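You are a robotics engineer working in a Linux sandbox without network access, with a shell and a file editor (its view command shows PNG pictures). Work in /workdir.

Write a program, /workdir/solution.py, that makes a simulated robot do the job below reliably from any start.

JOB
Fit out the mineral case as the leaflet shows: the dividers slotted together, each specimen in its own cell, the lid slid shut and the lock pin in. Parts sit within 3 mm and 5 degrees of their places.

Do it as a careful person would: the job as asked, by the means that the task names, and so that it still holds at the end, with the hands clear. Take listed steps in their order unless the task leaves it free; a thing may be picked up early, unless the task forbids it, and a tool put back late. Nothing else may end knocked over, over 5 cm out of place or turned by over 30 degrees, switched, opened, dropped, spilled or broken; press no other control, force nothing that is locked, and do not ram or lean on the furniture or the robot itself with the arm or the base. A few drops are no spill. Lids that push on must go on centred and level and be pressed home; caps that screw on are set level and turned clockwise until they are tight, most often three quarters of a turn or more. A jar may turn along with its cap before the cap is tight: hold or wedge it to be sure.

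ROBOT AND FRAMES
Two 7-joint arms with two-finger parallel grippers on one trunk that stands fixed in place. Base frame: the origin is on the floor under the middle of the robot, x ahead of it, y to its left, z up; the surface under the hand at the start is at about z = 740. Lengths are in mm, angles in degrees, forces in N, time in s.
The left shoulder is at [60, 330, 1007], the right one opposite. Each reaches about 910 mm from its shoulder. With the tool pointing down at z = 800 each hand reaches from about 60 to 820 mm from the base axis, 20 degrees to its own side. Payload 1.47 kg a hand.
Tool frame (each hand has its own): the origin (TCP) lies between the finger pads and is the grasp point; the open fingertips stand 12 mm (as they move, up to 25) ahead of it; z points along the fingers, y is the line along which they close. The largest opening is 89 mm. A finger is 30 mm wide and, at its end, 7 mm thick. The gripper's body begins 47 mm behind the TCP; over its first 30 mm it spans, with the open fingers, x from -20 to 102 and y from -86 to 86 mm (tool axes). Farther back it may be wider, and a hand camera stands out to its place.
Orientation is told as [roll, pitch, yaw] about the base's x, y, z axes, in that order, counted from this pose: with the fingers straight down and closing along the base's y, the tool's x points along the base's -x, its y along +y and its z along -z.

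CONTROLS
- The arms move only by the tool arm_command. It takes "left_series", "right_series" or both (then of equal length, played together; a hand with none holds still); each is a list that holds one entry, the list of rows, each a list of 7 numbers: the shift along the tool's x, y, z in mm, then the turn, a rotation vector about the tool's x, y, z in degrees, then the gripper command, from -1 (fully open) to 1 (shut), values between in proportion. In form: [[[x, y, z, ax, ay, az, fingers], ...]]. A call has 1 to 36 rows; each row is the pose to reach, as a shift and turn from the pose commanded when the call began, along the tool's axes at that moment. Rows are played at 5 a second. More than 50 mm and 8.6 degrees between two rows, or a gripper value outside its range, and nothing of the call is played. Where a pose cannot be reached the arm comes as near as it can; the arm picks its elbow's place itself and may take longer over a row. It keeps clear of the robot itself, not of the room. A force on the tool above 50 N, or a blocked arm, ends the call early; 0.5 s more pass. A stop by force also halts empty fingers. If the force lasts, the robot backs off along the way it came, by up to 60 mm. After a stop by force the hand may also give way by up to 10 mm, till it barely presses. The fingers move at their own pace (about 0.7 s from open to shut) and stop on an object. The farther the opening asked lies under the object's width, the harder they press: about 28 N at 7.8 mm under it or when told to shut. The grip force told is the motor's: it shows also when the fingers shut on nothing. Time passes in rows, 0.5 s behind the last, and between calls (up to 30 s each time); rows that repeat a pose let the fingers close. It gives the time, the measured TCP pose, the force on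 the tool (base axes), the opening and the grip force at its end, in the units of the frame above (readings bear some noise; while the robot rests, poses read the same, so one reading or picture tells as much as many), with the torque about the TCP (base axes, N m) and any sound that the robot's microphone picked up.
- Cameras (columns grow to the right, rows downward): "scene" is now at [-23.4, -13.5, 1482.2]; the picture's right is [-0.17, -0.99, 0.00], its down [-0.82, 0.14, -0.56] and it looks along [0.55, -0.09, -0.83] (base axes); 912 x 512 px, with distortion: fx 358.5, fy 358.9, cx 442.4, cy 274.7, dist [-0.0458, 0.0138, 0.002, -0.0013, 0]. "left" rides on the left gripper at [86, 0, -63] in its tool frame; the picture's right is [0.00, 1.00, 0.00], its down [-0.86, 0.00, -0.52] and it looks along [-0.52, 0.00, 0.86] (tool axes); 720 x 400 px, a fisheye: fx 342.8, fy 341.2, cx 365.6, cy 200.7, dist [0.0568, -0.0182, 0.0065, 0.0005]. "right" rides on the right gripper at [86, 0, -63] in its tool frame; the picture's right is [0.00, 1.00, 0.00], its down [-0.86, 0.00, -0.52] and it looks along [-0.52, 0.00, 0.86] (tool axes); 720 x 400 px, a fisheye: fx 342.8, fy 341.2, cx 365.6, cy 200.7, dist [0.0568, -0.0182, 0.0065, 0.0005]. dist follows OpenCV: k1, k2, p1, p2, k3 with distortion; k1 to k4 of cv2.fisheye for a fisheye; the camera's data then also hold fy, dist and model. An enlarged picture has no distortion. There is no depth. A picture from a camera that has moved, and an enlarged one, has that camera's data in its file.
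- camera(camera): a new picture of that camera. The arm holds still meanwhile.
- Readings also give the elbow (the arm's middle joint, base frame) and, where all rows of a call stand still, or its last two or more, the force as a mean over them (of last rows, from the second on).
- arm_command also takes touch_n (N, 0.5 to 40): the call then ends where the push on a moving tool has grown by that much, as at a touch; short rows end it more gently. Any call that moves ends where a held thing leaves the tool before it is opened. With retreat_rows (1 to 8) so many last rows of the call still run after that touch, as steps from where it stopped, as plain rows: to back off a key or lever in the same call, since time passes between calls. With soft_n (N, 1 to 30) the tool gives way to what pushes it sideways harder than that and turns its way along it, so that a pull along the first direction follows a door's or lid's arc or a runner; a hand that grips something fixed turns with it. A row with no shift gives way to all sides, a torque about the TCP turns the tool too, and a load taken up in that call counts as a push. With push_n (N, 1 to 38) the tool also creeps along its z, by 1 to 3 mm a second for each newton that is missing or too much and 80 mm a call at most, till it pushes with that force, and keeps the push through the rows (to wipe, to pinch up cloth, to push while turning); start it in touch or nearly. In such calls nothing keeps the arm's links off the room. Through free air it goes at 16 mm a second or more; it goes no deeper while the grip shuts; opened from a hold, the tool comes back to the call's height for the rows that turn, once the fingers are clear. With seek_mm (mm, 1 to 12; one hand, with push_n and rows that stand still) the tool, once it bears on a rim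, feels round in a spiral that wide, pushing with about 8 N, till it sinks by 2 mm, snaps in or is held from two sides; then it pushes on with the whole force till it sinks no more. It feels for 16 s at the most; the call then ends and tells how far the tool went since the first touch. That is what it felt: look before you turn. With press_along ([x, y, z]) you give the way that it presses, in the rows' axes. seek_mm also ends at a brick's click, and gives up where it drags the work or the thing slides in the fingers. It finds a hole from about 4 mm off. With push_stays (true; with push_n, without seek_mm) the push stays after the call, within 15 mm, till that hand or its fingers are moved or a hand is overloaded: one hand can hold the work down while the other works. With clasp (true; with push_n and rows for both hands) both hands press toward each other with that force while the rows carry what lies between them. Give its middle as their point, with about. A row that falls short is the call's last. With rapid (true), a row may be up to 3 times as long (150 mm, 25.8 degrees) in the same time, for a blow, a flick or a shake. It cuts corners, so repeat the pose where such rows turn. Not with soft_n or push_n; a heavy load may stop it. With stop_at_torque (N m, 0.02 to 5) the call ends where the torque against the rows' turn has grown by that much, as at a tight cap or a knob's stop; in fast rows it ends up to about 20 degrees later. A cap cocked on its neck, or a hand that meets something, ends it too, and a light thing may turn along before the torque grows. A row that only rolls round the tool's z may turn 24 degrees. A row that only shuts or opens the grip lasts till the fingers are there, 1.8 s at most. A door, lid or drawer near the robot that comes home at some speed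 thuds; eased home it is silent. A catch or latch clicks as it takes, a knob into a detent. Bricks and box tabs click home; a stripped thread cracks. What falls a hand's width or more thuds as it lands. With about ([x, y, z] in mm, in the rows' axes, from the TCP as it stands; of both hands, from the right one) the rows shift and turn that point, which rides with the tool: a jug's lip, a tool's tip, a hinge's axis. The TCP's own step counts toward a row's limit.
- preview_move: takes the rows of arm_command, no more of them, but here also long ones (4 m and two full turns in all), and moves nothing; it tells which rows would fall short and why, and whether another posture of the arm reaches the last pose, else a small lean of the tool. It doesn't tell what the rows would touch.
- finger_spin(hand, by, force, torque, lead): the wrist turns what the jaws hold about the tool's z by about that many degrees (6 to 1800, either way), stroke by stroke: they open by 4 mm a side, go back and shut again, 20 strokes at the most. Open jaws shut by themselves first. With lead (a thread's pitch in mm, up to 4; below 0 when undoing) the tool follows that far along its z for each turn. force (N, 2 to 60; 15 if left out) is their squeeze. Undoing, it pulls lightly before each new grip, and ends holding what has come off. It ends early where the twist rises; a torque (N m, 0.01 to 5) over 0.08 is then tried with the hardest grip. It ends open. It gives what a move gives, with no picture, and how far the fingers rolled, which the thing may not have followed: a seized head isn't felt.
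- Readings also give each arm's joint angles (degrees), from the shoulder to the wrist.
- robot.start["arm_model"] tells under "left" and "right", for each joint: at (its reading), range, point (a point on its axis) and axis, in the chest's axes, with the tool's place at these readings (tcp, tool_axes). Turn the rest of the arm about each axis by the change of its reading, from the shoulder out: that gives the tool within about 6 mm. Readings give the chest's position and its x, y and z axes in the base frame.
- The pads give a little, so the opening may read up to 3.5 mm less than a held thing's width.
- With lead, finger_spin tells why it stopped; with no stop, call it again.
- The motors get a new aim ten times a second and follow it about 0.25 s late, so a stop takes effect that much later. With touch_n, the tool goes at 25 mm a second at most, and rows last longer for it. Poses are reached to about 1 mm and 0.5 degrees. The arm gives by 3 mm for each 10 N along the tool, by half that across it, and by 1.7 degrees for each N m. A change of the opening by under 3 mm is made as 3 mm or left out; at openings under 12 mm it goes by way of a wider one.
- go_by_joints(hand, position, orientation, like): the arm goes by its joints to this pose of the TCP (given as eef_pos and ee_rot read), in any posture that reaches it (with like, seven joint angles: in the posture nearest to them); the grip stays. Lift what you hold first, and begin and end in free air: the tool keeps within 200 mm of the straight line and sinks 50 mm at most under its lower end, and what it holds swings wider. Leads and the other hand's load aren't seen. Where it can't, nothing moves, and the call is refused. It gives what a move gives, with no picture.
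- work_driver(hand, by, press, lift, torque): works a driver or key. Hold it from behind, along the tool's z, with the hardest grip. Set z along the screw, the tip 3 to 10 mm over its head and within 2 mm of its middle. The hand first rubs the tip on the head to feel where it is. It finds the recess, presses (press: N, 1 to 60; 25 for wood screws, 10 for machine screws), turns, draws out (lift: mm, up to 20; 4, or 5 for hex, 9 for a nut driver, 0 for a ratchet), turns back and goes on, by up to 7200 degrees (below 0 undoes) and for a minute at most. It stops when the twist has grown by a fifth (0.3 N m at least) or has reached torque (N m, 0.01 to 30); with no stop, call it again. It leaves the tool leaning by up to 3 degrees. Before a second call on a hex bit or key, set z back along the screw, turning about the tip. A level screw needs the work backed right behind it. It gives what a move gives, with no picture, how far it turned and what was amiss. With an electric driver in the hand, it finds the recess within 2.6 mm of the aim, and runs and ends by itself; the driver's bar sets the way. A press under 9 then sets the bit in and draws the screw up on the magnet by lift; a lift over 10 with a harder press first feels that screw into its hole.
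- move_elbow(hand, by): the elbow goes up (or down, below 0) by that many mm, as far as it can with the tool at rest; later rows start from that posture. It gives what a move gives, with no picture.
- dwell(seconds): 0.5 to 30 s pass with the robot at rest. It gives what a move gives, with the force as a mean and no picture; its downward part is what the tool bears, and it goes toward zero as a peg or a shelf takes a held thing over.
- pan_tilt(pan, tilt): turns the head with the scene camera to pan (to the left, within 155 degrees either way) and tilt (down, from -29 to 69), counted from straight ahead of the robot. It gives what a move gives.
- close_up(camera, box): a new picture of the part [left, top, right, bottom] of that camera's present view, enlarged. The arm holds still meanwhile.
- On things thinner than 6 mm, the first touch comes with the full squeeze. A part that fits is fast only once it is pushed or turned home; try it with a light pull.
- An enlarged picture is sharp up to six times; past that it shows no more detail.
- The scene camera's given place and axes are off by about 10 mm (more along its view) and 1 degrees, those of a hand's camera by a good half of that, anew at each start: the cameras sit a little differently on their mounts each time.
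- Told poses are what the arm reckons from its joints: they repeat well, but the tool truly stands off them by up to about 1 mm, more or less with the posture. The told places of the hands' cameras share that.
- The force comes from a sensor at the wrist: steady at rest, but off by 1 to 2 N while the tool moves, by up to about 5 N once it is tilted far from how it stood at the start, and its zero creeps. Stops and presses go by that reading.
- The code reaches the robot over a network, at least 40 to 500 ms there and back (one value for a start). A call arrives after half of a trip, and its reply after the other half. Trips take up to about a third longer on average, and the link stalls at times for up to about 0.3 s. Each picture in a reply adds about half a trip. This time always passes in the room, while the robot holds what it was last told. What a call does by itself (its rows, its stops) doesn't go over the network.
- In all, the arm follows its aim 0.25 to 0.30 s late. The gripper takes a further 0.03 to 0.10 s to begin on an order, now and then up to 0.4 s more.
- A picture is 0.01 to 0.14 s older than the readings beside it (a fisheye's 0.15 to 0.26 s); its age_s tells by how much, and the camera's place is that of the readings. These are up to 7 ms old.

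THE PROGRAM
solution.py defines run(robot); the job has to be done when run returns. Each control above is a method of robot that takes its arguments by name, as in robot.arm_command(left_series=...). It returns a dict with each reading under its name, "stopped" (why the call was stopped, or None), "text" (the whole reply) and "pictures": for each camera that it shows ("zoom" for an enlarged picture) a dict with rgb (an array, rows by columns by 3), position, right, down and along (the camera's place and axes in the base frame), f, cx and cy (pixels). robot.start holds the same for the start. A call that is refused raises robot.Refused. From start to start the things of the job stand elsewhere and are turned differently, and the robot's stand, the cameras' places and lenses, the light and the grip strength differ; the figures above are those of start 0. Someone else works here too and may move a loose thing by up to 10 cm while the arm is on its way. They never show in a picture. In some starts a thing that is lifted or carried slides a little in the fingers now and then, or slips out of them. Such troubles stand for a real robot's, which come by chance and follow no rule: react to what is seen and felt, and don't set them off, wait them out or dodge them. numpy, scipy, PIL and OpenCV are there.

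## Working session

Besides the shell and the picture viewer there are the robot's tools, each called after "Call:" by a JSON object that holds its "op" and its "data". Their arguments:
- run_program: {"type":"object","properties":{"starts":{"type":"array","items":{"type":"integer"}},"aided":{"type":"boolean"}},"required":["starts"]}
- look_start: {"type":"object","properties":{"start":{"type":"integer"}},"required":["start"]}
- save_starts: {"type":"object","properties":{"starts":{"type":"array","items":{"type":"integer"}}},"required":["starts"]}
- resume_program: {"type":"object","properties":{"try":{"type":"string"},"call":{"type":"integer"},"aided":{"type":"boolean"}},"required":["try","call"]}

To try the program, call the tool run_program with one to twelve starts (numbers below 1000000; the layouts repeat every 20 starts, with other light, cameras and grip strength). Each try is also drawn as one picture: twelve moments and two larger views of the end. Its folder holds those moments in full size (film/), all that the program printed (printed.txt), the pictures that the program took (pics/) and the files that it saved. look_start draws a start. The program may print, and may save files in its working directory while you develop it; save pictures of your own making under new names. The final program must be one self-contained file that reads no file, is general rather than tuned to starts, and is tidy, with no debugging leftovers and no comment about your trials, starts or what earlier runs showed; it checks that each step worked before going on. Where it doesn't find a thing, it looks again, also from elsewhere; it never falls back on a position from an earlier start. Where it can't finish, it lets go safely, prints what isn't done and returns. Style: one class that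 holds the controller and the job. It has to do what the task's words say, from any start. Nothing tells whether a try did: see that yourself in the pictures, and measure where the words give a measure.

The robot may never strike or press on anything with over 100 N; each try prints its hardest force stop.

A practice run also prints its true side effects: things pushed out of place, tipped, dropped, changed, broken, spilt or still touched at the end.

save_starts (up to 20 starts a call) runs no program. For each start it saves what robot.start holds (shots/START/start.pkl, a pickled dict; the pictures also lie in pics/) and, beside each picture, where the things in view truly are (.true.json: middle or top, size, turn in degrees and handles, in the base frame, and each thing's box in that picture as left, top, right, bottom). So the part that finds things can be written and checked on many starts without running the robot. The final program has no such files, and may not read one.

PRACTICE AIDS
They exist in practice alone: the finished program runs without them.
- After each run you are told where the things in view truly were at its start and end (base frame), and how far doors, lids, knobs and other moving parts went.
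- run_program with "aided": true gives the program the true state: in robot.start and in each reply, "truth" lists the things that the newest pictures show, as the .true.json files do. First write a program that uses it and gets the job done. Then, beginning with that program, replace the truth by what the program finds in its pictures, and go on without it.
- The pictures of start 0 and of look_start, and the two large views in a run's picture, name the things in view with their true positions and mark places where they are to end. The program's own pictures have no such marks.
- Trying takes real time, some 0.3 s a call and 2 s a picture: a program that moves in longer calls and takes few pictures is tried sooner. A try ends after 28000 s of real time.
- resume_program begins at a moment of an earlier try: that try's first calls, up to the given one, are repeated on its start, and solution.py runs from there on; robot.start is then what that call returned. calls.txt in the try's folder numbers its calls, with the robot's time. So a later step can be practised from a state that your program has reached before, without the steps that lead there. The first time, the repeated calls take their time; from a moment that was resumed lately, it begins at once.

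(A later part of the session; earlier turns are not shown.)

```bash
cd /workdir && cat src/00_head.py src/10_init.py src/20_motion.py src/25_hands.py
```

```text
"""Fits out the mineral case: dividers, twelve specimens, sliding lid and lock pin.

Every part is found by fitting a model of its edges to the pictures. The hand cameras are
calibrated on the case, each part is looked at just before it is gripped and again in the
fingers, and each step is checked by touch or sight before the next one begins.

Poses are 4 x 4 matrices in mm, angles are in degrees. A part's frame has its origin on its
underside. The case's x points to the low wall that the lid enters over, its y to the back.
"""
from types import SimpleNamespace

import cv2
import numpy as np
from numpy.linalg import inv, norm
from scipy import fft, ndimage
from scipy.optimize import linear_sum_assignment
from scipy.sparse import csgraph, csr_matrix
from scipy.spatial.transform import Rotation


def rot(axis, angle):
    matrix = np.eye(4)
    matrix[:3, :3] = Rotation.from_euler(axis, angle, degrees=True).as_matrix()
    return matrix


def shift(x, y, z):
    matrix = np.eye(4)
    matrix[:3, 3] = x, y, z
    return matrix


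def nudge(step):
    """The pose for a shift and a rotation vector."""
    matrix = shift(*step[:3])
    matrix[:3, :3] = Rotation.from_rotvec(step[3:6], degrees=True).as_matrix()
    return matrix


def step_of(pose):
    return np.r_[pose[:3, 3], Rotation.from_matrix(pose[:3, :3]).as_rotvec(degrees=True)]


def apply(pose, points):
    return np.asarray(points, float) @ pose[:3, :3].T + pose[:3, 3]


def wrap(angle):
    return (angle + 180.0) % 360.0 - 180.0


def swing_of(pose):
    """The rotation vector that leans the pose's z from the vertical to where it points."""
    axis = np.cross((0.0, 0.0, np.copysign(1.0, pose[2, 2])), pose[:3, 2])
    return axis * tilt_of(pose) / max(norm(axis), 1e-9)


def yaw_of(pose):
    """The turn about the vertical that is left when the lean is taken out."""
    upright = nudge(np.r_[0, 0, 0, -swing_of(pose)]) @ pose
    return np.degrees(np.arctan2(-upright[0, 1], upright[1, 1]))


def tilt_of(pose):
    return np.degrees(np.arccos(np.clip(abs(pose[2, 2]), 0.0, 1.0)))


def flat(x, y, z, yaw):
    return shift(x, y, z) @ rot("z", yaw)


def tool_at(x, y, z, yaw, lean=0.0):
    """The tool pointing down; a positive lean raises the camera's side."""
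    return flat(x, y, z, yaw) @ rot("y", 180.0 + lean)


def grips(x, y, z, turns, leans=(0,)):
    """Tool poses in a part's frame with this point of it 4 mm inside the pads' ends.
    A leaning finger takes it near its lower corner, which so stays off the ground."""
    return [tool_at(x, y, z, turn, lean) @ shift(np.clip(lean / 4.0, -7.5, 7.5), 0, -21)
            for lean in leans for turn in turns]


def corners(x, y, z=0.0):
    return np.array([(a, b, z) for a in x for b in y], float)


TABLE = 740.0
CRUISE = TABLE + 105.0
MAP_X, MAP_Y = np.arange(120.0, 1000.0, 5.0), np.arange(-900.0, 700.0, 5.0)
CARD_SLOPE = 0.5

SHOULDER = {"right": np.array([60.0, -330.0, 1007.0]), "left": np.array([60.0, 330.0, 1007.0])}
HOME = {hand: (tool_at(400, at[1], 1000, 180), (0, -27, 0, 137, 0, 70, 0)) for hand, at in SHOULDER.items()}
PARKED = {"left": (tool_at(200, 640, 1050, 240), (-66, -27, 0, 129, 0, 78, -6)),
          "right": (tool_at(250, -560, 1050, 180), (0, -46, -34, 133, -24, 87, -24))}
WRIST_BACK, WRIST_SIDE, STRETCH, ROLL_LIMIT = 247.0, 76.0, (130.0, 634.0), 160.0
HAND = np.vstack([corners((-15, 15), (-30, 30), 25), corners((-30, 30), (-75, 75), -47),
                  corners((105,), (-30, 30), -47), corners((-50, 50), (-50, 50), -150)])
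CAMERA_MOUNT = shift(86.0, 0.0, -63.0) @ rot("xyz", [-31.1, 0.0, 90.0])
FULL_GAP = 88.8
FINGERTIP = ([0.0, 6.5, 22.0, 44.0, 66.0, 89.0], [24.1, 24.8, 25.2, 23.6, 19.7, 13.0])

FLOOR, LEDGE, RIM = 7.0, 41.0, 51.0
CASE_OUTLINE = corners((-122.5, 122.5), (-92, 92))
PITCH, GRID_X = 54.0, -3.5
HOLE_X, HANDLE_TOP, LID_NOSE = 114.5, 18.0, -117.0
PIN_HEAD, PIN_SHAFT = 14.8, 27.5
PIN_SEAT = shift(HOLE_X, 0.0, LEDGE + HANDLE_TOP) @ rot("y", 90.0)
# The way of the lid's nose into the grooves: x, y, height, dip and skew. One corner goes in first
# and is laid against its wall, which leaves the other one room to follow.
LID_ENTRY = ((135, -5, 5, 1.5, 5), (122.5, -5, 5, 1.5, 5), (122.5, 2.5, 5, 1.5, 5), (111, 1.5, 5, 1.5, 0),
             (111, 0.5, -3, 1.5, 0), (97, 0, -2, 1.2, 0), (80, 0, -1, 0.8, 0), (50, 0, 0, 0.4, 0),
             (20, 0, 0.3, 0.1, 0), (-40, 0, 0.4, 0, 0), (-100, 0, 0.4, 0, 0))
DIVIDER_LENGTH = {"long": 218.0, "short": 164.0}
DIVIDER_HEIGHT, BASE_TOP = 20.0, 6.0
DIVIDER_SEATS = [("long", flat(GRID_X, y * PITCH, FLOOR, 0.0)) for y in (0.5, -0.5)] + [
    ("short", flat(GRID_X + x * PITCH, 0.0, FLOOR, 90.0)) for x in (-1, 0, 1)]
NOTCHES = {"long": (-PITCH, 0.0, PITCH), "short": (-PITCH / 2.0, PITCH / 2.0)}
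WALL_TOPS = {"long": flat(-10.0, 87.5, RIM, 0.0), "short": flat(-118.0, 0.0, RIM, 90.0)}
KEY = [["pyrite", "malachite", "quartz", "garnet"],
       ["lapis", "calcite", "obsidian", "sulphur"],
       ["amethyst", "galena", "rhodonite", "amazonite"]]
CELLS = {name: shift(GRID_X + (column - 1.5) * PITCH, (1 - row) * PITCH, FLOOR)
         for row, names in enumerate(KEY) for column, name in enumerate(names)}

# Each mineral's red, green and blue, as logarithms of their ratios to those of its white base.
COLOURS = {"pyrite": (-0.26, -0.48, -1.21), "malachite": (-1.33, -0.45, -0.83), "quartz": (0.13, 0.15, 0.22),
           "garnet": (-0.56, -1.55, -1.5), "lapis": (-0.85, -0.59, 0.06), "calcite": (0.24, -0.03, -0.75),
           "obsidian": (-1.4, -1.4, -1.4), "sulphur": (0.05, -0.03, -1.36), "amethyst": (-0.51, -0.86, -0.2),
           "galena": (-0.9, -0.9, -0.85), "rhodonite": (0.17, -0.25, -0.07), "amazonite": (-0.48, 0.07, 0.08)}

# The labels' capitals are 30 units wide, but for these.
LETTER_WIDTHS = {"I": 16, "M": 39, "P": 25, "S": 23, **dict.fromkeys("GHOQ", 32), **dict.fromkeys("ELT", 28)}

# Grips, the better ones first. A specimen goes into its cell with the fingers closing from front to back.
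SQUARE_GRIPS = grips(0, 2, 16, (0, 180))
SPECIMEN_GRIPS = (grips(0, 2, 16, (0, 180), (0, 10, 20, -15, 30)) + grips(0, 2, 16, (90, 270), (0, 10, 20, -15, 30))
                  + grips(0, 2, 16, range(0, 360, 30), (30, 40)))
DIVIDER_GRIP = {kind: grips(75.0 - length / 2.0, 0, 10, (0,))[0] for kind, length in DIVIDER_LENGTH.items()}
LID_GRIPS = grips(HOLE_X, 0, 10, (-90, 90)) + grips(HOLE_X, 0, 12, (-90, 90), (10, 20, -10))
WALL_GRIPS = grips(-118, 0, RIM - 6, (90, 270)) + [grip for y in (-87.5, 87.5)
                                                   for grip in grips(0, y, RIM - 6, (0, 180))]
PIN_GRIPS = grips(-7, 0, -1, (180, 0))
LEANING_PIN_GRIP = tool_at(-7, 0, 0, 180, 50) @ shift(9, 0, -17)

# The left tool as it takes the end of a divider that lies level in the air along the base's y.
HANDOVER = shift(430.0, 50.0, 930.0) @ rot("x", 90.0)
BEFORE_HANDOVER = (HANDOVER @ shift(0, 0, -200), (-26, 20, 0, 132, 67, 102, -65))

# Ways to turn a colour into one value in which a part is brighter than what lies round it.
SHADES = {"wood on red": lambda tone: tone[..., 1], "wood on green": lambda tone: tone[..., 0] - tone[..., 1],
          "brass": lambda tone: 2.0 * (tone[..., 1] - tone[..., 2]),
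          "white": lambda tone: 2.5 * tone.min(-1) - 1.5 * tone.max(-1)}

# How far a fit may move a pose: shifts along and turns about the part's own axes.
ON_TABLE = (10.0, 10.0, 0.0, 0.0, 0.0, 10.0)
NEARLY_LEVEL = (10.0, 10.0, 10.0, 1.0, 1.0, 10.0)
FLAT_ON_TABLE = (10.0, 10.0, 1.5, 0.0, 0.0, 10.0)


class MineralCaseJob:
    """The controller of both arms and the job that it does with them."""

    def __init__(self, robot):
        self.robot = robot
        self.reading = robot.start
        self.aim = {hand: self.told_pose(hand) for hand in SHOULDER}
        self.grip = {hand: self.gap(hand) for hand in SHOULDER}
        self.lens = dict(robot.start["pictures"])
        self.correction = {camera: np.zeros(7) for camera in ("scene", "left", "right")}
        self.models = {"lid": self.lid_model(True), "lid in grooves": self.lid_model(False), "pin": self.pin_model(),
                       "base": self.specimen_model(False), "specimen": self.specimen_model(True),
                       "long": self.divider_model("long"), "short": self.divider_model("short")}
        self.words = {name: self.word_shape(self.printed(name)) for name in CELLS}
        self.active = None
        self.load = None
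        self.occupied = self.to_cards = None
        self.case = None
        self.loose = {}
        self.sought, self.slips = None, {}
        self.random = np.random.default_rng(0)
        self.seated = []
        self.filled = []
        self.lid_on = self.pin_in = False

    @staticmethod
    def require(condition, complaint):
        if not condition:
            raise RuntimeError(complaint)

    # ---------------------------------------------------------------- motion

    def told_pose(self, hand):
        return (shift(*self.reading[f"{hand}_eef_pos"]) @ rot("xyz", self.reading[f"{hand}_ee_rot"])
                @ rot("y", 180.0))

    def gap(self, hand):
        return self.reading[f"{hand}_finger_gap"]

    def force(self, hand):
        return np.array(self.reading.get(f"{hand}_mean force", self.reading[f"{hand}_force"]))

    @staticmethod
    def fingertip(gap):
        """How far the fingertips stand ahead of the TCP at this opening."""
        return float(np.interp(gap, *FINGERTIP))

    def play(self, hand, poses, gap=None, **options):
        """Sends the poses as rows. Tells whether all of them were reached."""
        if gap is not None:
            self.grip[hand] = gap
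        fingers = float(np.clip(1.0 - 2.0 * self.grip[hand] / FULL_GAP, -1.0, 1.0))
        for first in range(0, len(poses), 36):
            batch = poses[first:first + 36]
            origin = inv(self.aim[hand])
            rows = [[*map(float, step_of(origin @ pose)), fingers] for pose in batch]
            self.reading = self.robot.arm_command(**{f"{hand}_series": [rows]}, **options)
            miss = step_of(inv(batch[-1]) @ self.told_pose(hand))
            short = bool(self.reading["stopped"]) or "out of reach" in self.reading["text"]
            adrift = norm(miss[:3]) > 8.0 or norm(miss[3:]) > 4.0
            self.aim[hand] = self.told_pose(hand) if short or adrift or "push_n" in options else batch[-1]
            if short or (adrift and "push_n" not in options):
                return False
        return True

    @staticmethod
    def between(start, end, stride, turn=7.0):
        """Evenly spaced poses on the straight way from one pose to another."""
        way = step_of(inv(start) @ end)
        count = int(np.ceil(max(norm(way[:3]) / stride, norm(way[3:]) / turn, 1.0)))
        return [start @ nudge(way * k / count) for k in range(1, count + 1)]

    def move(self, hand, *goals, stride=30.0, turn=7.0, gap=None, **options):
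        """Goes through the goals on straight lines."""
        poses = [self.aim[hand]]
        for goal in goals:
            poses += self.between(poses[-1], goal, stride, turn)
        return self.play(hand, poses[1:], gap, **options)

    def set_gap(self, hand, gap):
        self.play(hand, [self.aim[hand]] * 3, gap)
        return self.gap(hand)

    def rest(self, seconds=0.5):
        self.reading = self.robot.dwell(seconds=seconds)

    @staticmethod
    def bearing(hand, pose):
        offset = pose[:2, 3] - SHOULDER[hand][:2]
        return np.degrees(np.arctan2(offset[1], offset[0]))

    def roll(self, hand, pose):
        """The last joint's angle with the elbow up; it cannot pass through 180."""
        return wrap(180.0 - yaw_of(pose) + self.bearing(hand, pose))

    def sweep(self, hand, start, end, stride):
        """Like between, but the tool leans and turns separately, the way round that the last joint allows."""
        turn = (self.bearing(hand, end) - self.roll(hand, end)
                - self.bearing(hand, start) + self.roll(hand, start))
        way, lean = end[:3, 3] - start[:3, 3], swing_of(end) - swing_of(start)
        count = int(np.ceil(max(norm(way) / stride, (abs(turn) + norm(lean)) / 8.0, 1.0)))
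        return [nudge(np.r_[start[:3, 3] + way * part, swing_of(start) + lean * part])
                @ tool_at(0, 0, 0, yaw_of(start) + turn * part) for part in np.arange(1, count + 1) / count]

    def go_by_joints(self, hand, pose, like):
        angles = Rotation.from_matrix((pose @ rot("y", 180.0))[:3, :3]).as_euler("xyz", degrees=True)
        self.reading = self.robot.go_by_joints(hand=hand, position=pose[:3, 3].tolist(),
                                               orientation=angles.tolist(), like=list(like))
        self.aim[hand] = self.told_pose(hand)

    def travel(self, hand, goal, height, gap=None, stride=45.0):
        """Goes up to that height of the TCP if it is lower, across, and down to the goal."""
        start = self.aim[hand]
        up, over = (shift(0, 0, max(0.0, height - pose[2, 3])) @ pose for pose in (start, goal))
        poses = self.between(start, up, 25.0) if up[2, 3] > start[2, 3] + 1.0 else []
        poses += self.sweep(hand, up, over, stride)
        if over[2, 3] > goal[2, 3] + 1.0:
            poses += self.between(over, goal, 25.0)
        if self.play(hand, poses, gap):
            return True
        return not self.reading["stopped"] and norm((goal - self.aim[hand])[:3, 3]) < 25.0 and self.move(hand, goal)

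    def feel(self, hand, goal, force, stride=2.5):
        """Goes slowly toward the goal till it touches. Returns how far from it the tool stands."""
        self.move(hand, goal, stride=stride, touch_n=force)
        return norm(goal[:3, 3] - self.aim[hand][:3, 3])

    # ---------------------------------------------------------------- what the hands can do, and doing it

    def usable(self, hand, pose, spare=0.0):
        """Whether the arm reaches this pose with its elbow up, and the hand stays off the cards."""
        wrist = apply(pose, (0, 0, -WRIST_BACK)) - SHOULDER[hand]
        along = wrist @ pose[:3, 2]
        stretch = np.hypot(along, norm(wrist - along * pose[:3, 2]) - WRIST_SIDE)
        return (STRETCH[0] + spare < stretch < STRETCH[1] - spare
                and abs(self.roll(hand, pose)) < ROLL_LIMIT - spare / 2.0
                and self.clear_of_cards(apply(pose, HAND), 5.0 + spare))

    def choose(self, options, poses, hands=tuple(SHOULDER), spare=0.0):
        """The first grip with which a hand can hold a part at all these poses, and that hand."""
        for grip in options:
            for hand in hands:
                if all(self.usable(hand, pose @ grip, spare) for pose in poses):
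                    return hand, grip
        return None

    def viewpoint(self, hand, point, distance, turn=0.0, side=0.0, back=0.0):
        """A pose from which the hand's camera sees the point; the tool leans if the point is far."""
        target = shift(*point)
        for lean in (0, 10, 20, 30, 40, -15):
            pose = (target @ tool_at(0, 0, 0, 180.0 + self.bearing(hand, target), lean)
                    @ rot("z", turn) @ shift(back, side, -distance))
            if self.usable(hand, pose):
                return pose
        return None

    def park(self):
        """Takes the working arm out of the scene camera's view of the table."""
        if self.active:
            self.travel(self.active, HOME[self.active][0], CRUISE)
            self.go_by_joints(self.active, *PARKED[self.active])
            self.active = None

    def use(self, hand):
        """One arm works at a time; the other one is parked."""
        if hand != self.active:
            self.park()
            self.map_table()
            self.go_by_joints(hand, *HOME[hand])
            self.active = hand

    def go(self, hand, pose, gap=None):
        """Takes the empty hand there; if the straight way is too far out, by way of its home."""
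        self.use(hand)
        if not self.travel(hand, pose, CRUISE, gap):
            self.travel(hand, HOME[hand][0], CRUISE)
            self.require(self.travel(hand, pose, CRUISE), f"the {hand} hand did not get there")

    def grasp(self, hand, pose, widths, opening, slack=3.0):
        """Comes in along the fingers and shuts them on something within these widths."""
        self.move(hand, pose @ shift(0, 0, -25))
        short = self.feel(hand, pose, 5.0, 4.0)
        self.require(short < slack, "the fingers met something on their way down")
        if short > 0.1:
            self.move(hand, self.aim[hand] @ shift(0, 0, -1))
        self.shut(hand, widths, opening)

    def shut(self, hand, widths, opening):
        self.load = SimpleNamespace(origin=self.aim[hand], opening=opening)
        self.require(widths[0] < self.set_gap(hand, 0.0) < widths[1], "the fingers missed it")

    def lift(self, hand, height=25.0):
        self.require(self.move(hand, self.aim[hand] @ shift(0, 0, -height), stride=7.0), "it was lost as it was lifted")

    def carry(self, hand, pose):
        self.require(self.travel(hand, pose, CRUISE, stride=30.0) and self.gap(hand) > 1.5, "it was lost on the way")

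    def release(self, hand, gap, retreat=60.0):
        self.set_gap(hand, gap)
        self.load = None
        start = self.aim[hand]
        self.play(hand, self.between(start, start @ shift(0, 0, -24), 8.0)
                  + self.between(start @ shift(0, 0, -24), start @ shift(0, 0, -retreat), 25.0))

    def set_down(self, hand, pose):
        """Carries the load to this pose of the tool and leaves it there, if it bears on the table."""
        self.carry(hand, pose @ shift(0, 0, -45))
        self.feel(hand, pose @ shift(0, 0, -8), 4.0, 4.0)
        self.require(self.feel(hand, shift(0, 0, -2) @ pose, 3.0) < 20.0, "its place on the table is taken")
        self.release(hand, self.load.opening)
```

```bash
cd /workdir && cat src/50_fit.py src/60_table.py
```

```text
    # ---------------------------------------------------------------- fitting models to pictures

    def in_sight(self, model, eye):
        """Which of a model's points count for an eye at this place in the model's frame."""
        return (((eye - model.points) * model.facing).sum(1) >= 0.0) & ~self.hidden(model.points, eye, model.boxes)

    def match_edges(self, view, model, pose, reach):
        """For each model point in sight, the likeliest edge within reach (mm) across it."""
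        eye = apply(inv(pose), self.eye(view)[:3, 3])
        to_eye = rot("x", np.degrees(np.arctan2(-eye[1], eye[2])) if model.turned else 0.0)
        points = apply(to_eye, model.points)
        pixels = self.project(view, apply(pose, points))
        keep = self.shows(view, apply(pose, points), pixels, 6.0) & self.in_sight(model, eye)
        if keep.sum() < 4:
            return None
        points, pixels = points[keep], pixels[keep]
        tangent = self.project(view, apply(pose, points + 0.5 * apply(to_eye, model.along[keep]))) - pixels
        tangent /= norm(tangent, axis=1)[:, None] + 1e-9
        normal = np.c_[tangent[:, 1], -tangent[:, 0]]
        scale = view.focal[0] / norm(points - eye, axis=1)
        span = reach * scale.mean() + 1.5
        offsets = np.arange(-np.ceil(span) - 1.0, np.ceil(span) + 1.1, 0.5)
        profile = 0.0
        for along in np.linspace(-1.0, 1.0, 3) * np.clip(0.6 * scale.mean(), 1.0, 3.0):
            at = (pixels[:, None] + offsets[:, None] * normal[:, None] + along * tangent[:, None]).astype(np.float32)
            profile = profile + cv2.remap(view.tone, at[..., 0], at[..., 1], cv2.INTER_CUBIC,
                                          borderMode=cv2.BORDER_REPLICATE) / 3.0
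        if model.shade:
            profile = model.shade(profile)
        change, offsets = profile[:, 2:] - profile[:, :-2], offsets[1:-1]
        strength = change if model.shade else norm(change, axis=-1)
        peaks = (strength[:, 1:-1] >= strength[:, 2:]) & (strength[:, 1:-1] > strength[:, :-2])
        merit = peaks * strength[:, 1:-1] * np.exp(-0.5 * (offsets[1:-1] / (0.7 * span)) ** 2)
        rows, best = np.arange(len(merit)), merit.argmax(1) + 1
        before, at_peak, after = (strength[rows, best + k] for k in (-1, 0, 1))
        offset = offsets[best] + 0.25 * np.clip((before - after) / np.minimum(before - 2 * at_peak + after, -1e-6), -2, 2)
        found = peaks.any(1) & (at_peak > max(0.15, 2.0 * np.percentile(abs(strength), 25)))
        return SimpleNamespace(view=view, points=points, index=model.index[keep], normal=normal,
                               pixels=pixels + normal * offset[:, None], scale=scale, found=found)

    def misses(self, match, pose, correction=None):
        """The distances in mm from the model's edges to the matched ones."""
        off = self.project(match.view, apply(pose, match.points), correction) - match.pixels
        return (off * match.normal).sum(1) / match.scale

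    @staticmethod
    def solve(residuals, values, spread, weight, tolerance):
        """Robust Gauss-Newton steps; spread says how far each value is expected to be from zero."""
        spread = np.asarray(spread, float)
        free = np.flatnonzero(spread)
        values, error = values.copy(), residuals(values)
        slopes = np.stack([(residuals(values + 0.01 * np.eye(len(values))[k]) - error) / 0.01 for k in free], 1)
        stiffness = (0.3 / spread[free]) ** 2
        for _ in range(8):
            weighted = slopes.T * weight / (1.0 + (error / tolerance) ** 2)
            step = np.linalg.solve(weighted @ slopes + np.diag(stiffness), -weighted @ error - stiffness * values[free])
            values[free] += step
            error = error + slopes @ step
        return values

    def track(self, model, pose, views, spread=ON_TABLE, reach=3.0, pivot=(0.0, 0.0, 0.0)):
        """Pulls a pose onto the pictures' edges. Its score is the share of points that then agree."""
        def moved(values):
            return pose @ shift(*pivot) @ nudge(values) @ shift(*np.negative(pivot))

        values = np.zeros(6)
        for distance in (reach, 0.7 * reach, 0.5 * reach, 1.0, 0.7):
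            matches = [match for view in views if (match := self.match_edges(view, model, moved(values), distance))]
            if not matches:
                return SimpleNamespace(pose=pose, score=0.0, seen=0, agree=np.zeros(0, bool), index=np.zeros(0, int))
            found = np.concatenate([match.found for match in matches])
            values = self.solve(lambda trial: np.concatenate([self.misses(match, moved(trial)) for match in matches]),
                                values, spread, found, 0.25 * distance)
        agree = np.concatenate([match.found & (abs(self.misses(match, moved(values))) < 0.3 + 0.5 / match.scale)
                                for match in matches])
        return SimpleNamespace(pose=moved(values), score=agree.mean(), seen=len(agree), agree=agree,
                               index=np.concatenate([match.index for match in matches]))

    def edge_field(self, views, points, cell, shade):
        """Edge directions on a lattice as complex numbers: of the gradient if a shade is given,
        else at twice its angle, which leaves out which side is the brighter."""
        total, count = 0.0, 0.0
        for view in views:
            blur = 0.4 * cell * view.focal[0] / norm(points.mean((0, 1)) - view.told[:3, 3])
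            tone, shown = self.sample(view, points, cv2.GaussianBlur(view.tone, (0, 0), max(blur, 0.3)))
            tone = shade(tone) if shade else tone
            field = (cv2.Sobel(tone, cv2.CV_32F, 1, 0) + 1j * cv2.Sobel(tone, cv2.CV_32F, 0, 1)) / 8.0
            if shade:
                field /= abs(field) + 0.35
            else:
                field = (field ** 2).sum(-1)
                field /= abs(field) + 0.06
            total, count = total + field * shown, count + shown
        return (total / np.maximum(count, 1)).astype(np.complex64)

    def search(self, model, views, frame, span, yaws, cell, count=1, apart=6.0):
        """The poses in the frame's xy plane, within span of its origin, where the model's level
        edges correlate best with the pictures; the best comes first."""
        level = abs(model.along[:, 2]) < 0.1
        spots = model.points[level, 0] + 1j * model.points[level, 1]
        across = 1j * (model.along[level, 0] + 1j * model.along[level, 1])
        heights = np.round(model.points[level, 2] / 2.0)
        extent = np.broadcast_to(span, 2)
        size = [fft.next_fast_len(int(2 * (half + abs(spots).max()) / cell) + 4) for half in extent]
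        xs, ys = ((np.arange(n) - n // 2) * cell for n in size)
        layers = [(chosen, fft.fft2(self.edge_field(
            views, self.lattice(frame, xs, ys, model.points[level, 2][chosen].mean()), cell, model.shade)))
            for chosen in (heights == height for height in np.unique(heights))]
        inside = (abs(xs) <= extent[0]) & (abs(ys) <= extent[1])[:, None]
        power = 1 if model.shade else 2
        candidates = []
        for yaw in yaws:
            turn, spectrum = np.exp(1j * np.radians(yaw)), 0.0
            shown = self.in_sight(model, apply(inv(frame @ rot("z", yaw)), self.eye(views[0])[:3, 3]))[level]
            for layer, field in layers:
                chosen = layer & shown
                at = spots[chosen] * turn / cell
                template = np.zeros(field.shape, np.complex64)
                np.add.at(template, (np.round(at.imag).astype(int), np.round(at.real).astype(int)),
                          (across[chosen] * turn) ** power)
                spectrum = spectrum + field * fft.fft2(template).conj()
            score = np.where(inside, fft.ifft2(spectrum).real / shown.sum(), -1.0).astype(np.float32)
            rows, columns = np.nonzero(inside & (score >= cv2.dilate(score, np.ones((5, 5), np.uint8))))
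            best = np.argsort(-score[rows, columns])[:count]
            candidates += [(score[r, c], xs[c] + 1j * ys[r], turn) for r, c in zip(rows[best], columns[best])]
        kept = []
        for score, place, turn in sorted(candidates, key=lambda candidate: -candidate[0]):
            if all(abs(place - other) + abs(turn - other_turn) * abs(spots).max() > apart for _, other, other_turn in kept):
                kept.append((score, place, turn))
                if len(kept) == count:
                    break
        return [SimpleNamespace(pose=frame @ flat(place.real, place.imag, 0.0, np.angle(turn, deg=True)), match=score)
                for score, place, turn in kept]

    def find(self, model, views, frame, span, yaws, cell, tries=4, spread=ON_TABLE):
        """The best fit that tracking makes of the search's best candidates."""
        fits = [self.track(model, candidate.pose, views, spread, reach=2.5 * max(cell, 1.0))
                for candidate in self.search(model, views, frame, span, yaws, cell, tries)]
        return max(fits, key=lambda fit: fit.score - 5.0 / (fit.seen + 1))

    def roam(self, model, views, centre, shade, roll):
        """Fits of a model that may lie tilted, at any height, near this point; the best comes first.
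        Random poses climb to where the views agree on its edges and show its shade inside them."""
        cell, rng = 2.0, self.random
        origin, across = np.subtract(centre, (220.0, 220.0, 0.0)), np.arange(0.0, 440.0, cell)
        layers = [self.lattice(shift(*origin), across, across, z) for z in np.arange(0.0, 84.0, cell)]
        edges = np.array([self.edge_field(views, layer, cell, None) for layer in layers])
        shades = [shade(view.tone) - np.median(shade(view.tone)) for view in views]
        shades = [np.clip(2.0 * image / np.percentile(image, 99.0), 0.0, 1.0) for image in shades]
        samples = np.array([[self.sample(view, layer, image) for layer in layers] for view, image in zip(views, shades)])
        colour = samples.prod(2).sum(0) / np.maximum(samples[:, :, 1].sum(0), 1.0)
        chosen = np.linspace(0, len(model.points) - 1, 36).astype(int)
        points, along = model.points[chosen], model.along[chosen]
        inner = (0.87 * points + 0.13 * points.mean(0))[::2]

        def score(states, edges, colour):
            turns = Rotation.from_euler("xyz", states[:, 3:], degrees=True).as_matrix()
            at, inside = ((turns @ spots.T + (states[:, :3] - origin)[..., None]) / cell for spots in (points, inner))
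            ways = turns @ along.T
            field, tint = (volume[tuple(np.clip(np.rint(spots[:, 2 - k]).astype(int), 0, volume.shape[k] - 1) for k in range(3))]
                           for volume, spots in ((edges, at), (colour, inside)))
            return (0.3 * tint.mean(1) - (field * (ways[:, 0] - 1j * ways[:, 1]) ** 2).real.mean(1)
                    + 0.2 * np.minimum(at[:, 2].min(1) + 1.0, 0.0))

        count, size = 400000, np.ptp(points, axis=0) / 2.0
        degrees = np.minimum(np.degrees(1.0 / size[[1, 0, 0]]), 6.0)
        states = np.c_[centre + rng.uniform((-160, -160, -2), (160, 160, 60), (count, 3)),
                       rng.normal(0.0, (roll, 12.0), (count, 2)), rng.uniform(0.0, 360.0, count)]
        for blur, keep, steps in ((2.0, 12000, 12), (1.0, 3000, 30), (0.3, 800, 60)):
            volumes = [ndimage.gaussian_filter(volume, (0, blur, blur)) for volume in (edges, colour)]
            scores = np.concatenate([score(part, *volumes) for part in np.array_split(states, 40)])
            states, scores = self.best_apart(states, scores, (20, 20, 10, 45, 10, 12), keep)
            for _ in range(steps):
                step = rng.normal(0.0, 0.6 + 1.7 * blur, states.shape) * (rng.random(states.shape) < 0.45)
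                way = rng.choice((1.0, 6.0), len(states)) * step[:, 0] + 1j * step[:, 1]
                way *= np.exp(1j * np.radians(states[:, 5]))
                trial = states + np.c_[way.real, way.imag, 1.5 * step[:, 2], step[:, 3:] * degrees]
                trial_scores = score(trial, *volumes)
                better = trial_scores > scores
                states[better], scores[better] = trial[better], trial_scores[better]
        def best_fits(poses):
            fits, kept = [self.track(model, pose, views, (10, 10, 10, 15, 10, 10), 2.5) for pose in poses], []
            for fit in fits:
                fit.score *= fit.seen / (fit.seen + 40.0)
            for fit in sorted(fits, key=lambda fit: -fit.score):
                offsets = (abs(apply(inv(other.pose), fit.pose[:3, 3])) for other in kept)
                if all(x > size[0] or np.hypot(y, z) > max(size[1], 9.0) for x, y, z in offsets):
                    kept.append(fit)
            return kept

        fits = best_fits(shift(*state[:3]) @ rot("xyz", state[3:])
                         for state in self.best_apart(states, scores, (12, 12, 6, 1e4, 1e4, 1e4), 80)[0])
        slides = np.arange(-48.0, 49.0, 4.0) if size[0] > 4.0 * size[1] else [0.0]
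        return best_fits([fit.pose @ shift(x, 0, 0) for fit in fits[:5] for x in slides] + [fit.pose for fit in fits[5:]])

    @staticmethod
    def best_apart(states, scores, bins, count):
        """So many of the best states, no two from one bin, and their scores."""
        order = np.argsort(-scores)[:10 * count]
        first = np.unique(np.round(states[order] / bins).astype(int), axis=0, return_index=True)[1]
        kept = order[np.sort(first)[:count]]
        return states[kept], scores[kept]

    def views_round(self, hand, point):
        """Close-ups from four sides of the table round this point, with the case screened off."""
        views, circle = [], [apply(flat(*point, turn), (160, 0, 0)) for turn in range(0, 360, 30)]
        for turn in (135, 45, -45, -135):
            if (pose := self.viewpoint(hand, point, 190.0, turn, back=50.0)) is not None:
                self.go(hand, pose, FULL_GAP)
                views.append(self.look(hand, circle, 0.0))
                views[-1].screens.append((self.case, self.case_model().boxes))
        return views

    def adjust_camera(self, camera, model, pose, sightings, pose_spread, camera_spread):
        """Corrects a camera's mount and focal length, and the model's pose, so that all views agree.
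        A sighting is a view with the model's fit to that view alone."""
        values = np.r_[np.zeros(6), self.correction[camera]]
        matches = [self.match_edges(view, model, fit.pose, 0.8) for view, fit in sightings]
        for tolerance in (8.0, 2.0, 0.6, 0.3, 0.3):
            values = self.solve(
                lambda trial: np.concatenate([self.misses(match, pose @ nudge(trial), trial[6:]) for match in matches]),
                values, np.r_[pose_spread, camera_spread], np.concatenate([match.found for match in matches]), tolerance)
        self.correction[camera] = values[6:]
        return pose @ nudge(values)

    # ---------------------------------------------------------------- the map of the table

    def map_table(self):
        """Marks all that is not bare felt, and measures the distances to the cards that stand behind."""
        points = self.lattice(np.eye(4), MAP_X, MAP_Y, TABLE)
        rgb = cv2.GaussianBlur(self.sample(self.look("scene"), points)[0], (0, 0), 0.8) + 10.0
        middle = (abs(points[..., 0] - 540.0) < 110.0) & (abs(points[..., 1]) < 350.0)
        tone = np.log(rgb / np.median(rgb[middle], 0))
        hue = tone - tone.mean(-1, keepdims=True)
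        other = ndimage.binary_opening((norm(hue, axis=-1) > 0.13) | (tone.mean(-1) > 0.5), np.ones((2, 2)))
        patches, _ = ndimage.label(ndimage.binary_opening(~other, np.ones((3, 3))))
        self.occupied = ~np.isin(patches, patches[middle & (patches > 0)])
        if self.loose.get("lid"):
            self.occupied |= self.area(self.loose["lid"][0], 130.0, 94.0)
        pale = ndimage.binary_fill_holes((tone[..., 2] > 0.6) & (points[..., 0] > 560.0) | (points[..., 0] > 990.0))
        self.to_cards = 5.0 * ndimage.distance_transform_edt(~ndimage.binary_opening(pale, np.ones((15, 15))))

    def area(self, pose, half_x, half_y):
        """The map's cells within a rectangle about this pose."""
        local = self.lattice(inv(pose), MAP_X, MAP_Y)
        return (abs(local[..., 0]) < half_x) & (abs(local[..., 1]) < half_y)

    @staticmethod
    def map_at(layer, points):
        rows, columns = (np.clip(np.round((points[..., k] - axis[0]) / 5.0).astype(int), 0, len(axis) - 1)
                         for k, axis in ((1, MAP_Y), (0, MAP_X)))
        return layer[rows, columns]

    def clear_of_cards(self, points, margin):
        """The cards lean back, so a point may lie the farther behind their feet the higher it is."""
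        return self.map_at(self.to_cards, points - np.outer(points[:, 2] - TABLE, (CARD_SLOPE, 0, 0))).min() > margin

    def specimen_areas(self):
        return {name: self.area(poses[0], 33.0, 33.0) for name, poses in self.loose.items() if name in CELLS and poses}

    def free_spots(self, near, room, taken=False):
        """Spots of bare felt with that much room round them; the near and roomy ones come first."""
        blocked = np.any([self.occupied | taken | self.area(self.case, 130.0, 100.0), *self.specimen_areas().values()], 0)
        clearance = 5.0 * ndimage.distance_transform_edt(np.pad(~blocked, 1))[1:-1:3, 1:-1:3]
        points = self.lattice(np.eye(4), MAP_X, MAP_Y, TABLE)[::3, ::3][clearance > room]
        cost = norm(points[:, :2] - near[:2], axis=1) - 4.0 * np.minimum(clearance[clearance > room], room + 25.0)
        return points[np.argsort(cost)]

    # ---------------------------------------------------------------- finding the parts

    def table_views(self):
        self.park()
        return [self.look("scene", corners((x - 190, x + 190), (y - 270, y + 270), TABLE))
                for x in (380, 680) for y in (320, -90, -500)]

    def survey(self):
        """Finds the case and all loose parts with the scene camera."""
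        views = self.table_views()
        fit = self.find(self.case_model(), views, self.case, 130.0, np.arange(-30, 31, 2), 2.0)
        if norm(step_of(inv(self.case) @ fit.pose)) > 4.0:
            self.case = fit.pose
        left = [kind for number, (kind, _) in enumerate(DIVIDER_SEATS) if number not in self.seated]
        whole = flat(540.0, -100.0, TABLE, 0.0), (330.0, 680.0)
        self.loose = {name: self.spot(name, views, *whole) for name in {*left, "pin", "lid"}}
        self.map_table()
        self.loose.update(self.spot_specimens([name for name in CELLS if name not in self.filled], views, *whole))

    def beside_case(self, pose, margin):
        x, y, _ = abs(apply(inv(self.case), pose[:3, 3]))
        return x > 122.5 + margin or y > 92.0 + margin

    def spot(self, name, views, frame, span):
        """Places where a part seems to lie, the likeliest first."""
        if name in CELLS:
            return self.spot_specimens([name], views, frame, span).get(name, [])
        model = self.models[name]
        if name == "lid":
            found = self.search(model, views, frame, span, np.arange(0, 360, 2), 2.5, 8, 60.0)
            least = 0.65 if self.lid_on else 0.5
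            return [it.pose for it in found if self.beside_case(it.pose, 40.0) and it.match > least][:2]
        frame = frame @ shift(0, 0, 7.0)
        if name == "pin":
            found = self.search(model, views, frame, span, np.arange(0, 360, 10), 1.5, 12, 40.0)
            return [it.pose for it in found if self.beside_case(it.pose, 0.0) and it.match > 0.35][:3]
        found = self.search(model, views, frame, span, np.arange(0, 180, 1.5), 1.5, 8, 20.0)
        return [it.pose for it in found if self.beside_case(it.pose, 10.0) and it.match > 0.45][:4]

    def spot_specimens(self, names, views, frame, span):
        """Finds specimens by their square bases and shares these names out among them by their colours."""
        model = self.models["base"]
        known = [poses[0] for name, poses in self.loose.items() if name in CELLS and name not in names and poses]
        found = [it for it in self.search(model, views, frame, span, np.arange(0, 90, 6), 1.5, 24, 55.0)
                 if it.match > 0.6 and self.beside_case(it.pose, 15.0) and self.map_at(self.to_cards, it.pose[:3, 3])
                 and all(norm((it.pose - other)[:2, 3]) > 20.0 for other in known)]
        if not (found and names):
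            return {}
        poses = [self.track(model, it.pose, views).pose for it in found]
        unlike = np.array([self.unlikeness(self.colour(views, pose), names) for pose in poses])
        cost = np.minimum(unlike, 6.0) + 0.05 * unlike - [[it.match] for it in found]
        return {names[column]: [self.label_to_front(views, poses[row], 1.55)]
                for row, column in zip(*linear_sum_assignment(cost))}

    def colour(self, views, pose):
        """A specimen's colour against that of its own base, which cancels the light's."""
        def values(points):
            return np.concatenate([rgb[shown] for rgb, shown in (self.sample(view, points) for view in views)] + [np.ones((1, 3))])

        across = np.linspace(-7.0, 7.0, 8)
        mineral = values(np.vstack([self.lattice(pose, across, across, z) for z in (10, 14, 18)]))
        base = values(np.vstack([self.lattice(pose @ rot("z", turn), np.linspace(-20, 20, 15), [20.0], BASE_TOP)
                                 for turn in (0, 90, 180, 270)]))
        return np.log((np.median(mineral, 0) + 10.0) / (np.percentile(base, 65, axis=0) + 10.0))

    @staticmethod
    def unlikeness(colour, names):
        off = np.array([colour - COLOURS[name] for name in names])
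        return np.hypot(norm(off - off.mean(1, keepdims=True), axis=1) / 0.12, off.mean(1) / 0.3)

    def label_to_front(self, views, pose, threshold):
        """Turns a specimen's pose so that the side with the print is its front. If no side
        shows print above the threshold, the label lies behind the mineral."""
        sides, prints = [pose @ rot("z", turn) for turn in (0, 90, 180, 270)], []
        strip = self.lattice(np.eye(4), np.arange(-14.0, 14.1, 0.5), np.arange(-21.0, -16.9, 0.5), BASE_TOP)
        for side in sides:
            contrasts, seen = [], 0.0
            for view in views:
                tone, shown = self.sample(view, apply(side, strip), view.tone.mean(-1))
                shown &= ~self.hidden(strip.reshape(-1, 3), apply(inv(side), self.eye(view)[:3, 3]),
                                      [(-14, 14, -13, 15, BASE_TOP, 28)]).reshape(shown.shape)
                seen = max(seen, shown.mean())
                if shown.mean() > 0.4:
                    change = 100.0 * abs(tone[:, 2:] - tone[:, :-2]) / tone[:, 1:-1]
                    contrasts.append(np.percentile(change[shown[:, 1:-1]], 65))
            prints.append(max(contrasts, default=threshold - 0.3 * seen))
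        return sides[int(np.argmax(prints))]

    @staticmethod
    def printed(name):
        """A name as ink, much as its label bears it."""
        letters = []
        for letter in name.upper():
            glyph = cv2.putText(np.zeros((60, 60), np.uint8), letter, (5, 45), cv2.FONT_HERSHEY_TRIPLEX, 1.5, 255, 2)
            left, _, width, _ = cv2.boundingRect(glyph)
            letters.append(cv2.resize(glyph[:, left - 1:left + width + 1], (LETTER_WIDTHS.get(letter, 30), 60)))
        return np.hstack(letters) / np.float32(255.0)

    @staticmethod
    def word_shape(ink):
        """A word's pattern of ink, whatever its size, as a unit vector."""
        left, top, width, height = cv2.boundingRect((ink > 0.55).astype(np.uint8))
        ink = ink[top:top + max(height, 1), left:left + max(width, 1)]
        ink = cv2.GaussianBlur(cv2.resize(ink, (128, 16), interpolation=cv2.INTER_AREA), (0, 0), 1.5, sigmaY=1.0)
        ink = (ink - ink.mean(1, keepdims=True)).ravel()
        return ink / (norm(ink) + 1e-6)

    def read_label(self, view, pose):
        """The name on a specimen's label, or None if it cannot be read, and its pose with the label in front."""
        strip = self.lattice(np.eye(4), np.arange(-18.4, 18.4, 0.2), np.arange(-16.6, -21.5, -0.2), BASE_TOP + 0.5)
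        best = 0.55, None, self.label_to_front([view], pose, 6.0)
        for side in (pose @ rot("z", turn) for turn in (0, 90, 180, 270)):
            grey = self.sample(view, apply(side, strip))[0].mean(-1) + 1.0
            ink = 1.0 - grey / cv2.morphologyEx(grey, cv2.MORPH_CLOSE, np.ones((1, 25), np.uint8))
            shape = self.word_shape(ink / max(np.percentile(ink, 97), 0.1))
            best = max(best, *((shape @ word, name, side) for name, word in self.words.items()), key=lambda it: it[0])
        return best[1:]

    def strays(self, name, model, shade, roll):
        """Fits of a part's model round the place where it slipped from the fingers."""
        slip = self.slips[name]
        views = self.views_round(slip.hand, slip.point)
        return self.roam(model, views, slip.point, shade, roll) if len(views) > 1 else []

    def hindrance(self, pose, gap, others=()):
        """How many points of the hand, at this pose and opening, have a known thing in their way down."""
        tip, half = self.fingertip(gap), gap / 2.0
        side = np.vstack([corners(np.arange(-15, 16, 5), half + np.array(out), tip - up)
                          for out, up in (((0, 3, 6), 0), ((9, 12), 8), ((25,), 48), ((45,), 58))])
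        points = apply(pose, np.vstack([side, side * (1, -1, 1), HAND[4:]]))
        things = [(self.case, self.case_model().boxes), *others] + [
            (poses[0], [(-24, 24, -24, 24, 0, BASE_TOP), (-15, 15, -15, 15, 0, 30)])
            for name, poses in self.loose.items() if name in CELLS and name != self.sought and poses]
        return (points[:, 2] < TABLE - 1.0).sum() + sum(
            self.hidden(apply(inv(at), points), apply(inv(at), (0, 0, 1e6)), boxes, -0.5).sum() for at, boxes in things)

    def candidates(self, name):
        """Where to look for a part: where it was seen, where a new survey sees it, and where
        the hands' cameras see it from above."""
        yield from list(self.loose.get(name, []))
        self.survey()
        yield from list(self.loose.get(name, []))
        behind = self.case[:2, 3] + (150.0, 0.0)
        for x, y in [behind] + [(x, y) for y in (-550, -200, 100, 380) for x in (420, 640)]:
            for hand in SHOULDER if y < 0 else reversed(SHOULDER):
                if (pose := self.viewpoint(hand, (x, y, TABLE), 220.0)) is not None:
                    self.go(hand, pose, FULL_GAP)
                    yield from self.spot(name, [self.look(hand)], flat(x - 30.0, y, TABLE, 0.0), (170.0, 260.0))[:1]
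                    break

    def inspect(self, hand, name, pose):
        """A part's exact pose from a close-up, or None if it is not about there. If a specimen's label
        bears another name, the two have been mistaken for each other, and the other's place is returned."""
        model = self.models["base" if name in CELLS else name]
        view = self.look(hand, np.vstack([apply(shift(*offset) @ pose, model.points)
                                          for offset in corners((-15, 15), (-15, 15))]))
        if name in DIVIDER_LENGTH:
            fit = self.find(model, [view], pose, (25.0, 14.0), np.arange(-3, 3.1, 1), 1.0, spread=FLAT_ON_TABLE)
        elif name == "lid":
            fit = self.find(model, [view], pose, 25.0, np.arange(-4, 4.1, 1), 1.5, spread=FLAT_ON_TABLE)
        else:
            fit = self.find(model, [view], pose, 22.0, np.arange(-20, 21, 4), 1.0,
                            spread=ON_TABLE if name == "pin" else FLAT_ON_TABLE)
        if fit.score < (0.8 if name == "long" else 0.7):
            return None
        read, pose = self.read_label(view, fit.pose) if name in CELLS else (None, fit.pose)
        if read in (None, name):
            return pose
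        self.loose[name], self.loose[read] = self.loose.get(read, []), [pose]
        return next((other for other in self.loose[name] if norm((other - pose)[:2, 3]) > 20.0), None)

    def approach(self, name, plan, opening, distance):
        """Brings a hand over a part. plan names the hand and the grip for a pose of the part."""
        self.sought = name
        for pose in self.candidates(name):
            for _ in range(4):
                if (choice := plan(pose)) is None:
                    break
                hand, grip = choice
                self.go(hand, pose @ grip @ shift(0, 0, -distance), opening)
                expected, pose = pose, self.inspect(hand, name, pose)
                if pose is None:
                    break
                if norm(step_of(inv(expected) @ pose)) < 15.0:
                    others = [other for other in self.loose.get(name, []) if norm((other - pose)[:2, 3]) > 20.0]
                    self.loose[name] = [pose] + others
                    return hand, grip, pose
        raise RuntimeError("it is nowhere to be seen within reach")
```

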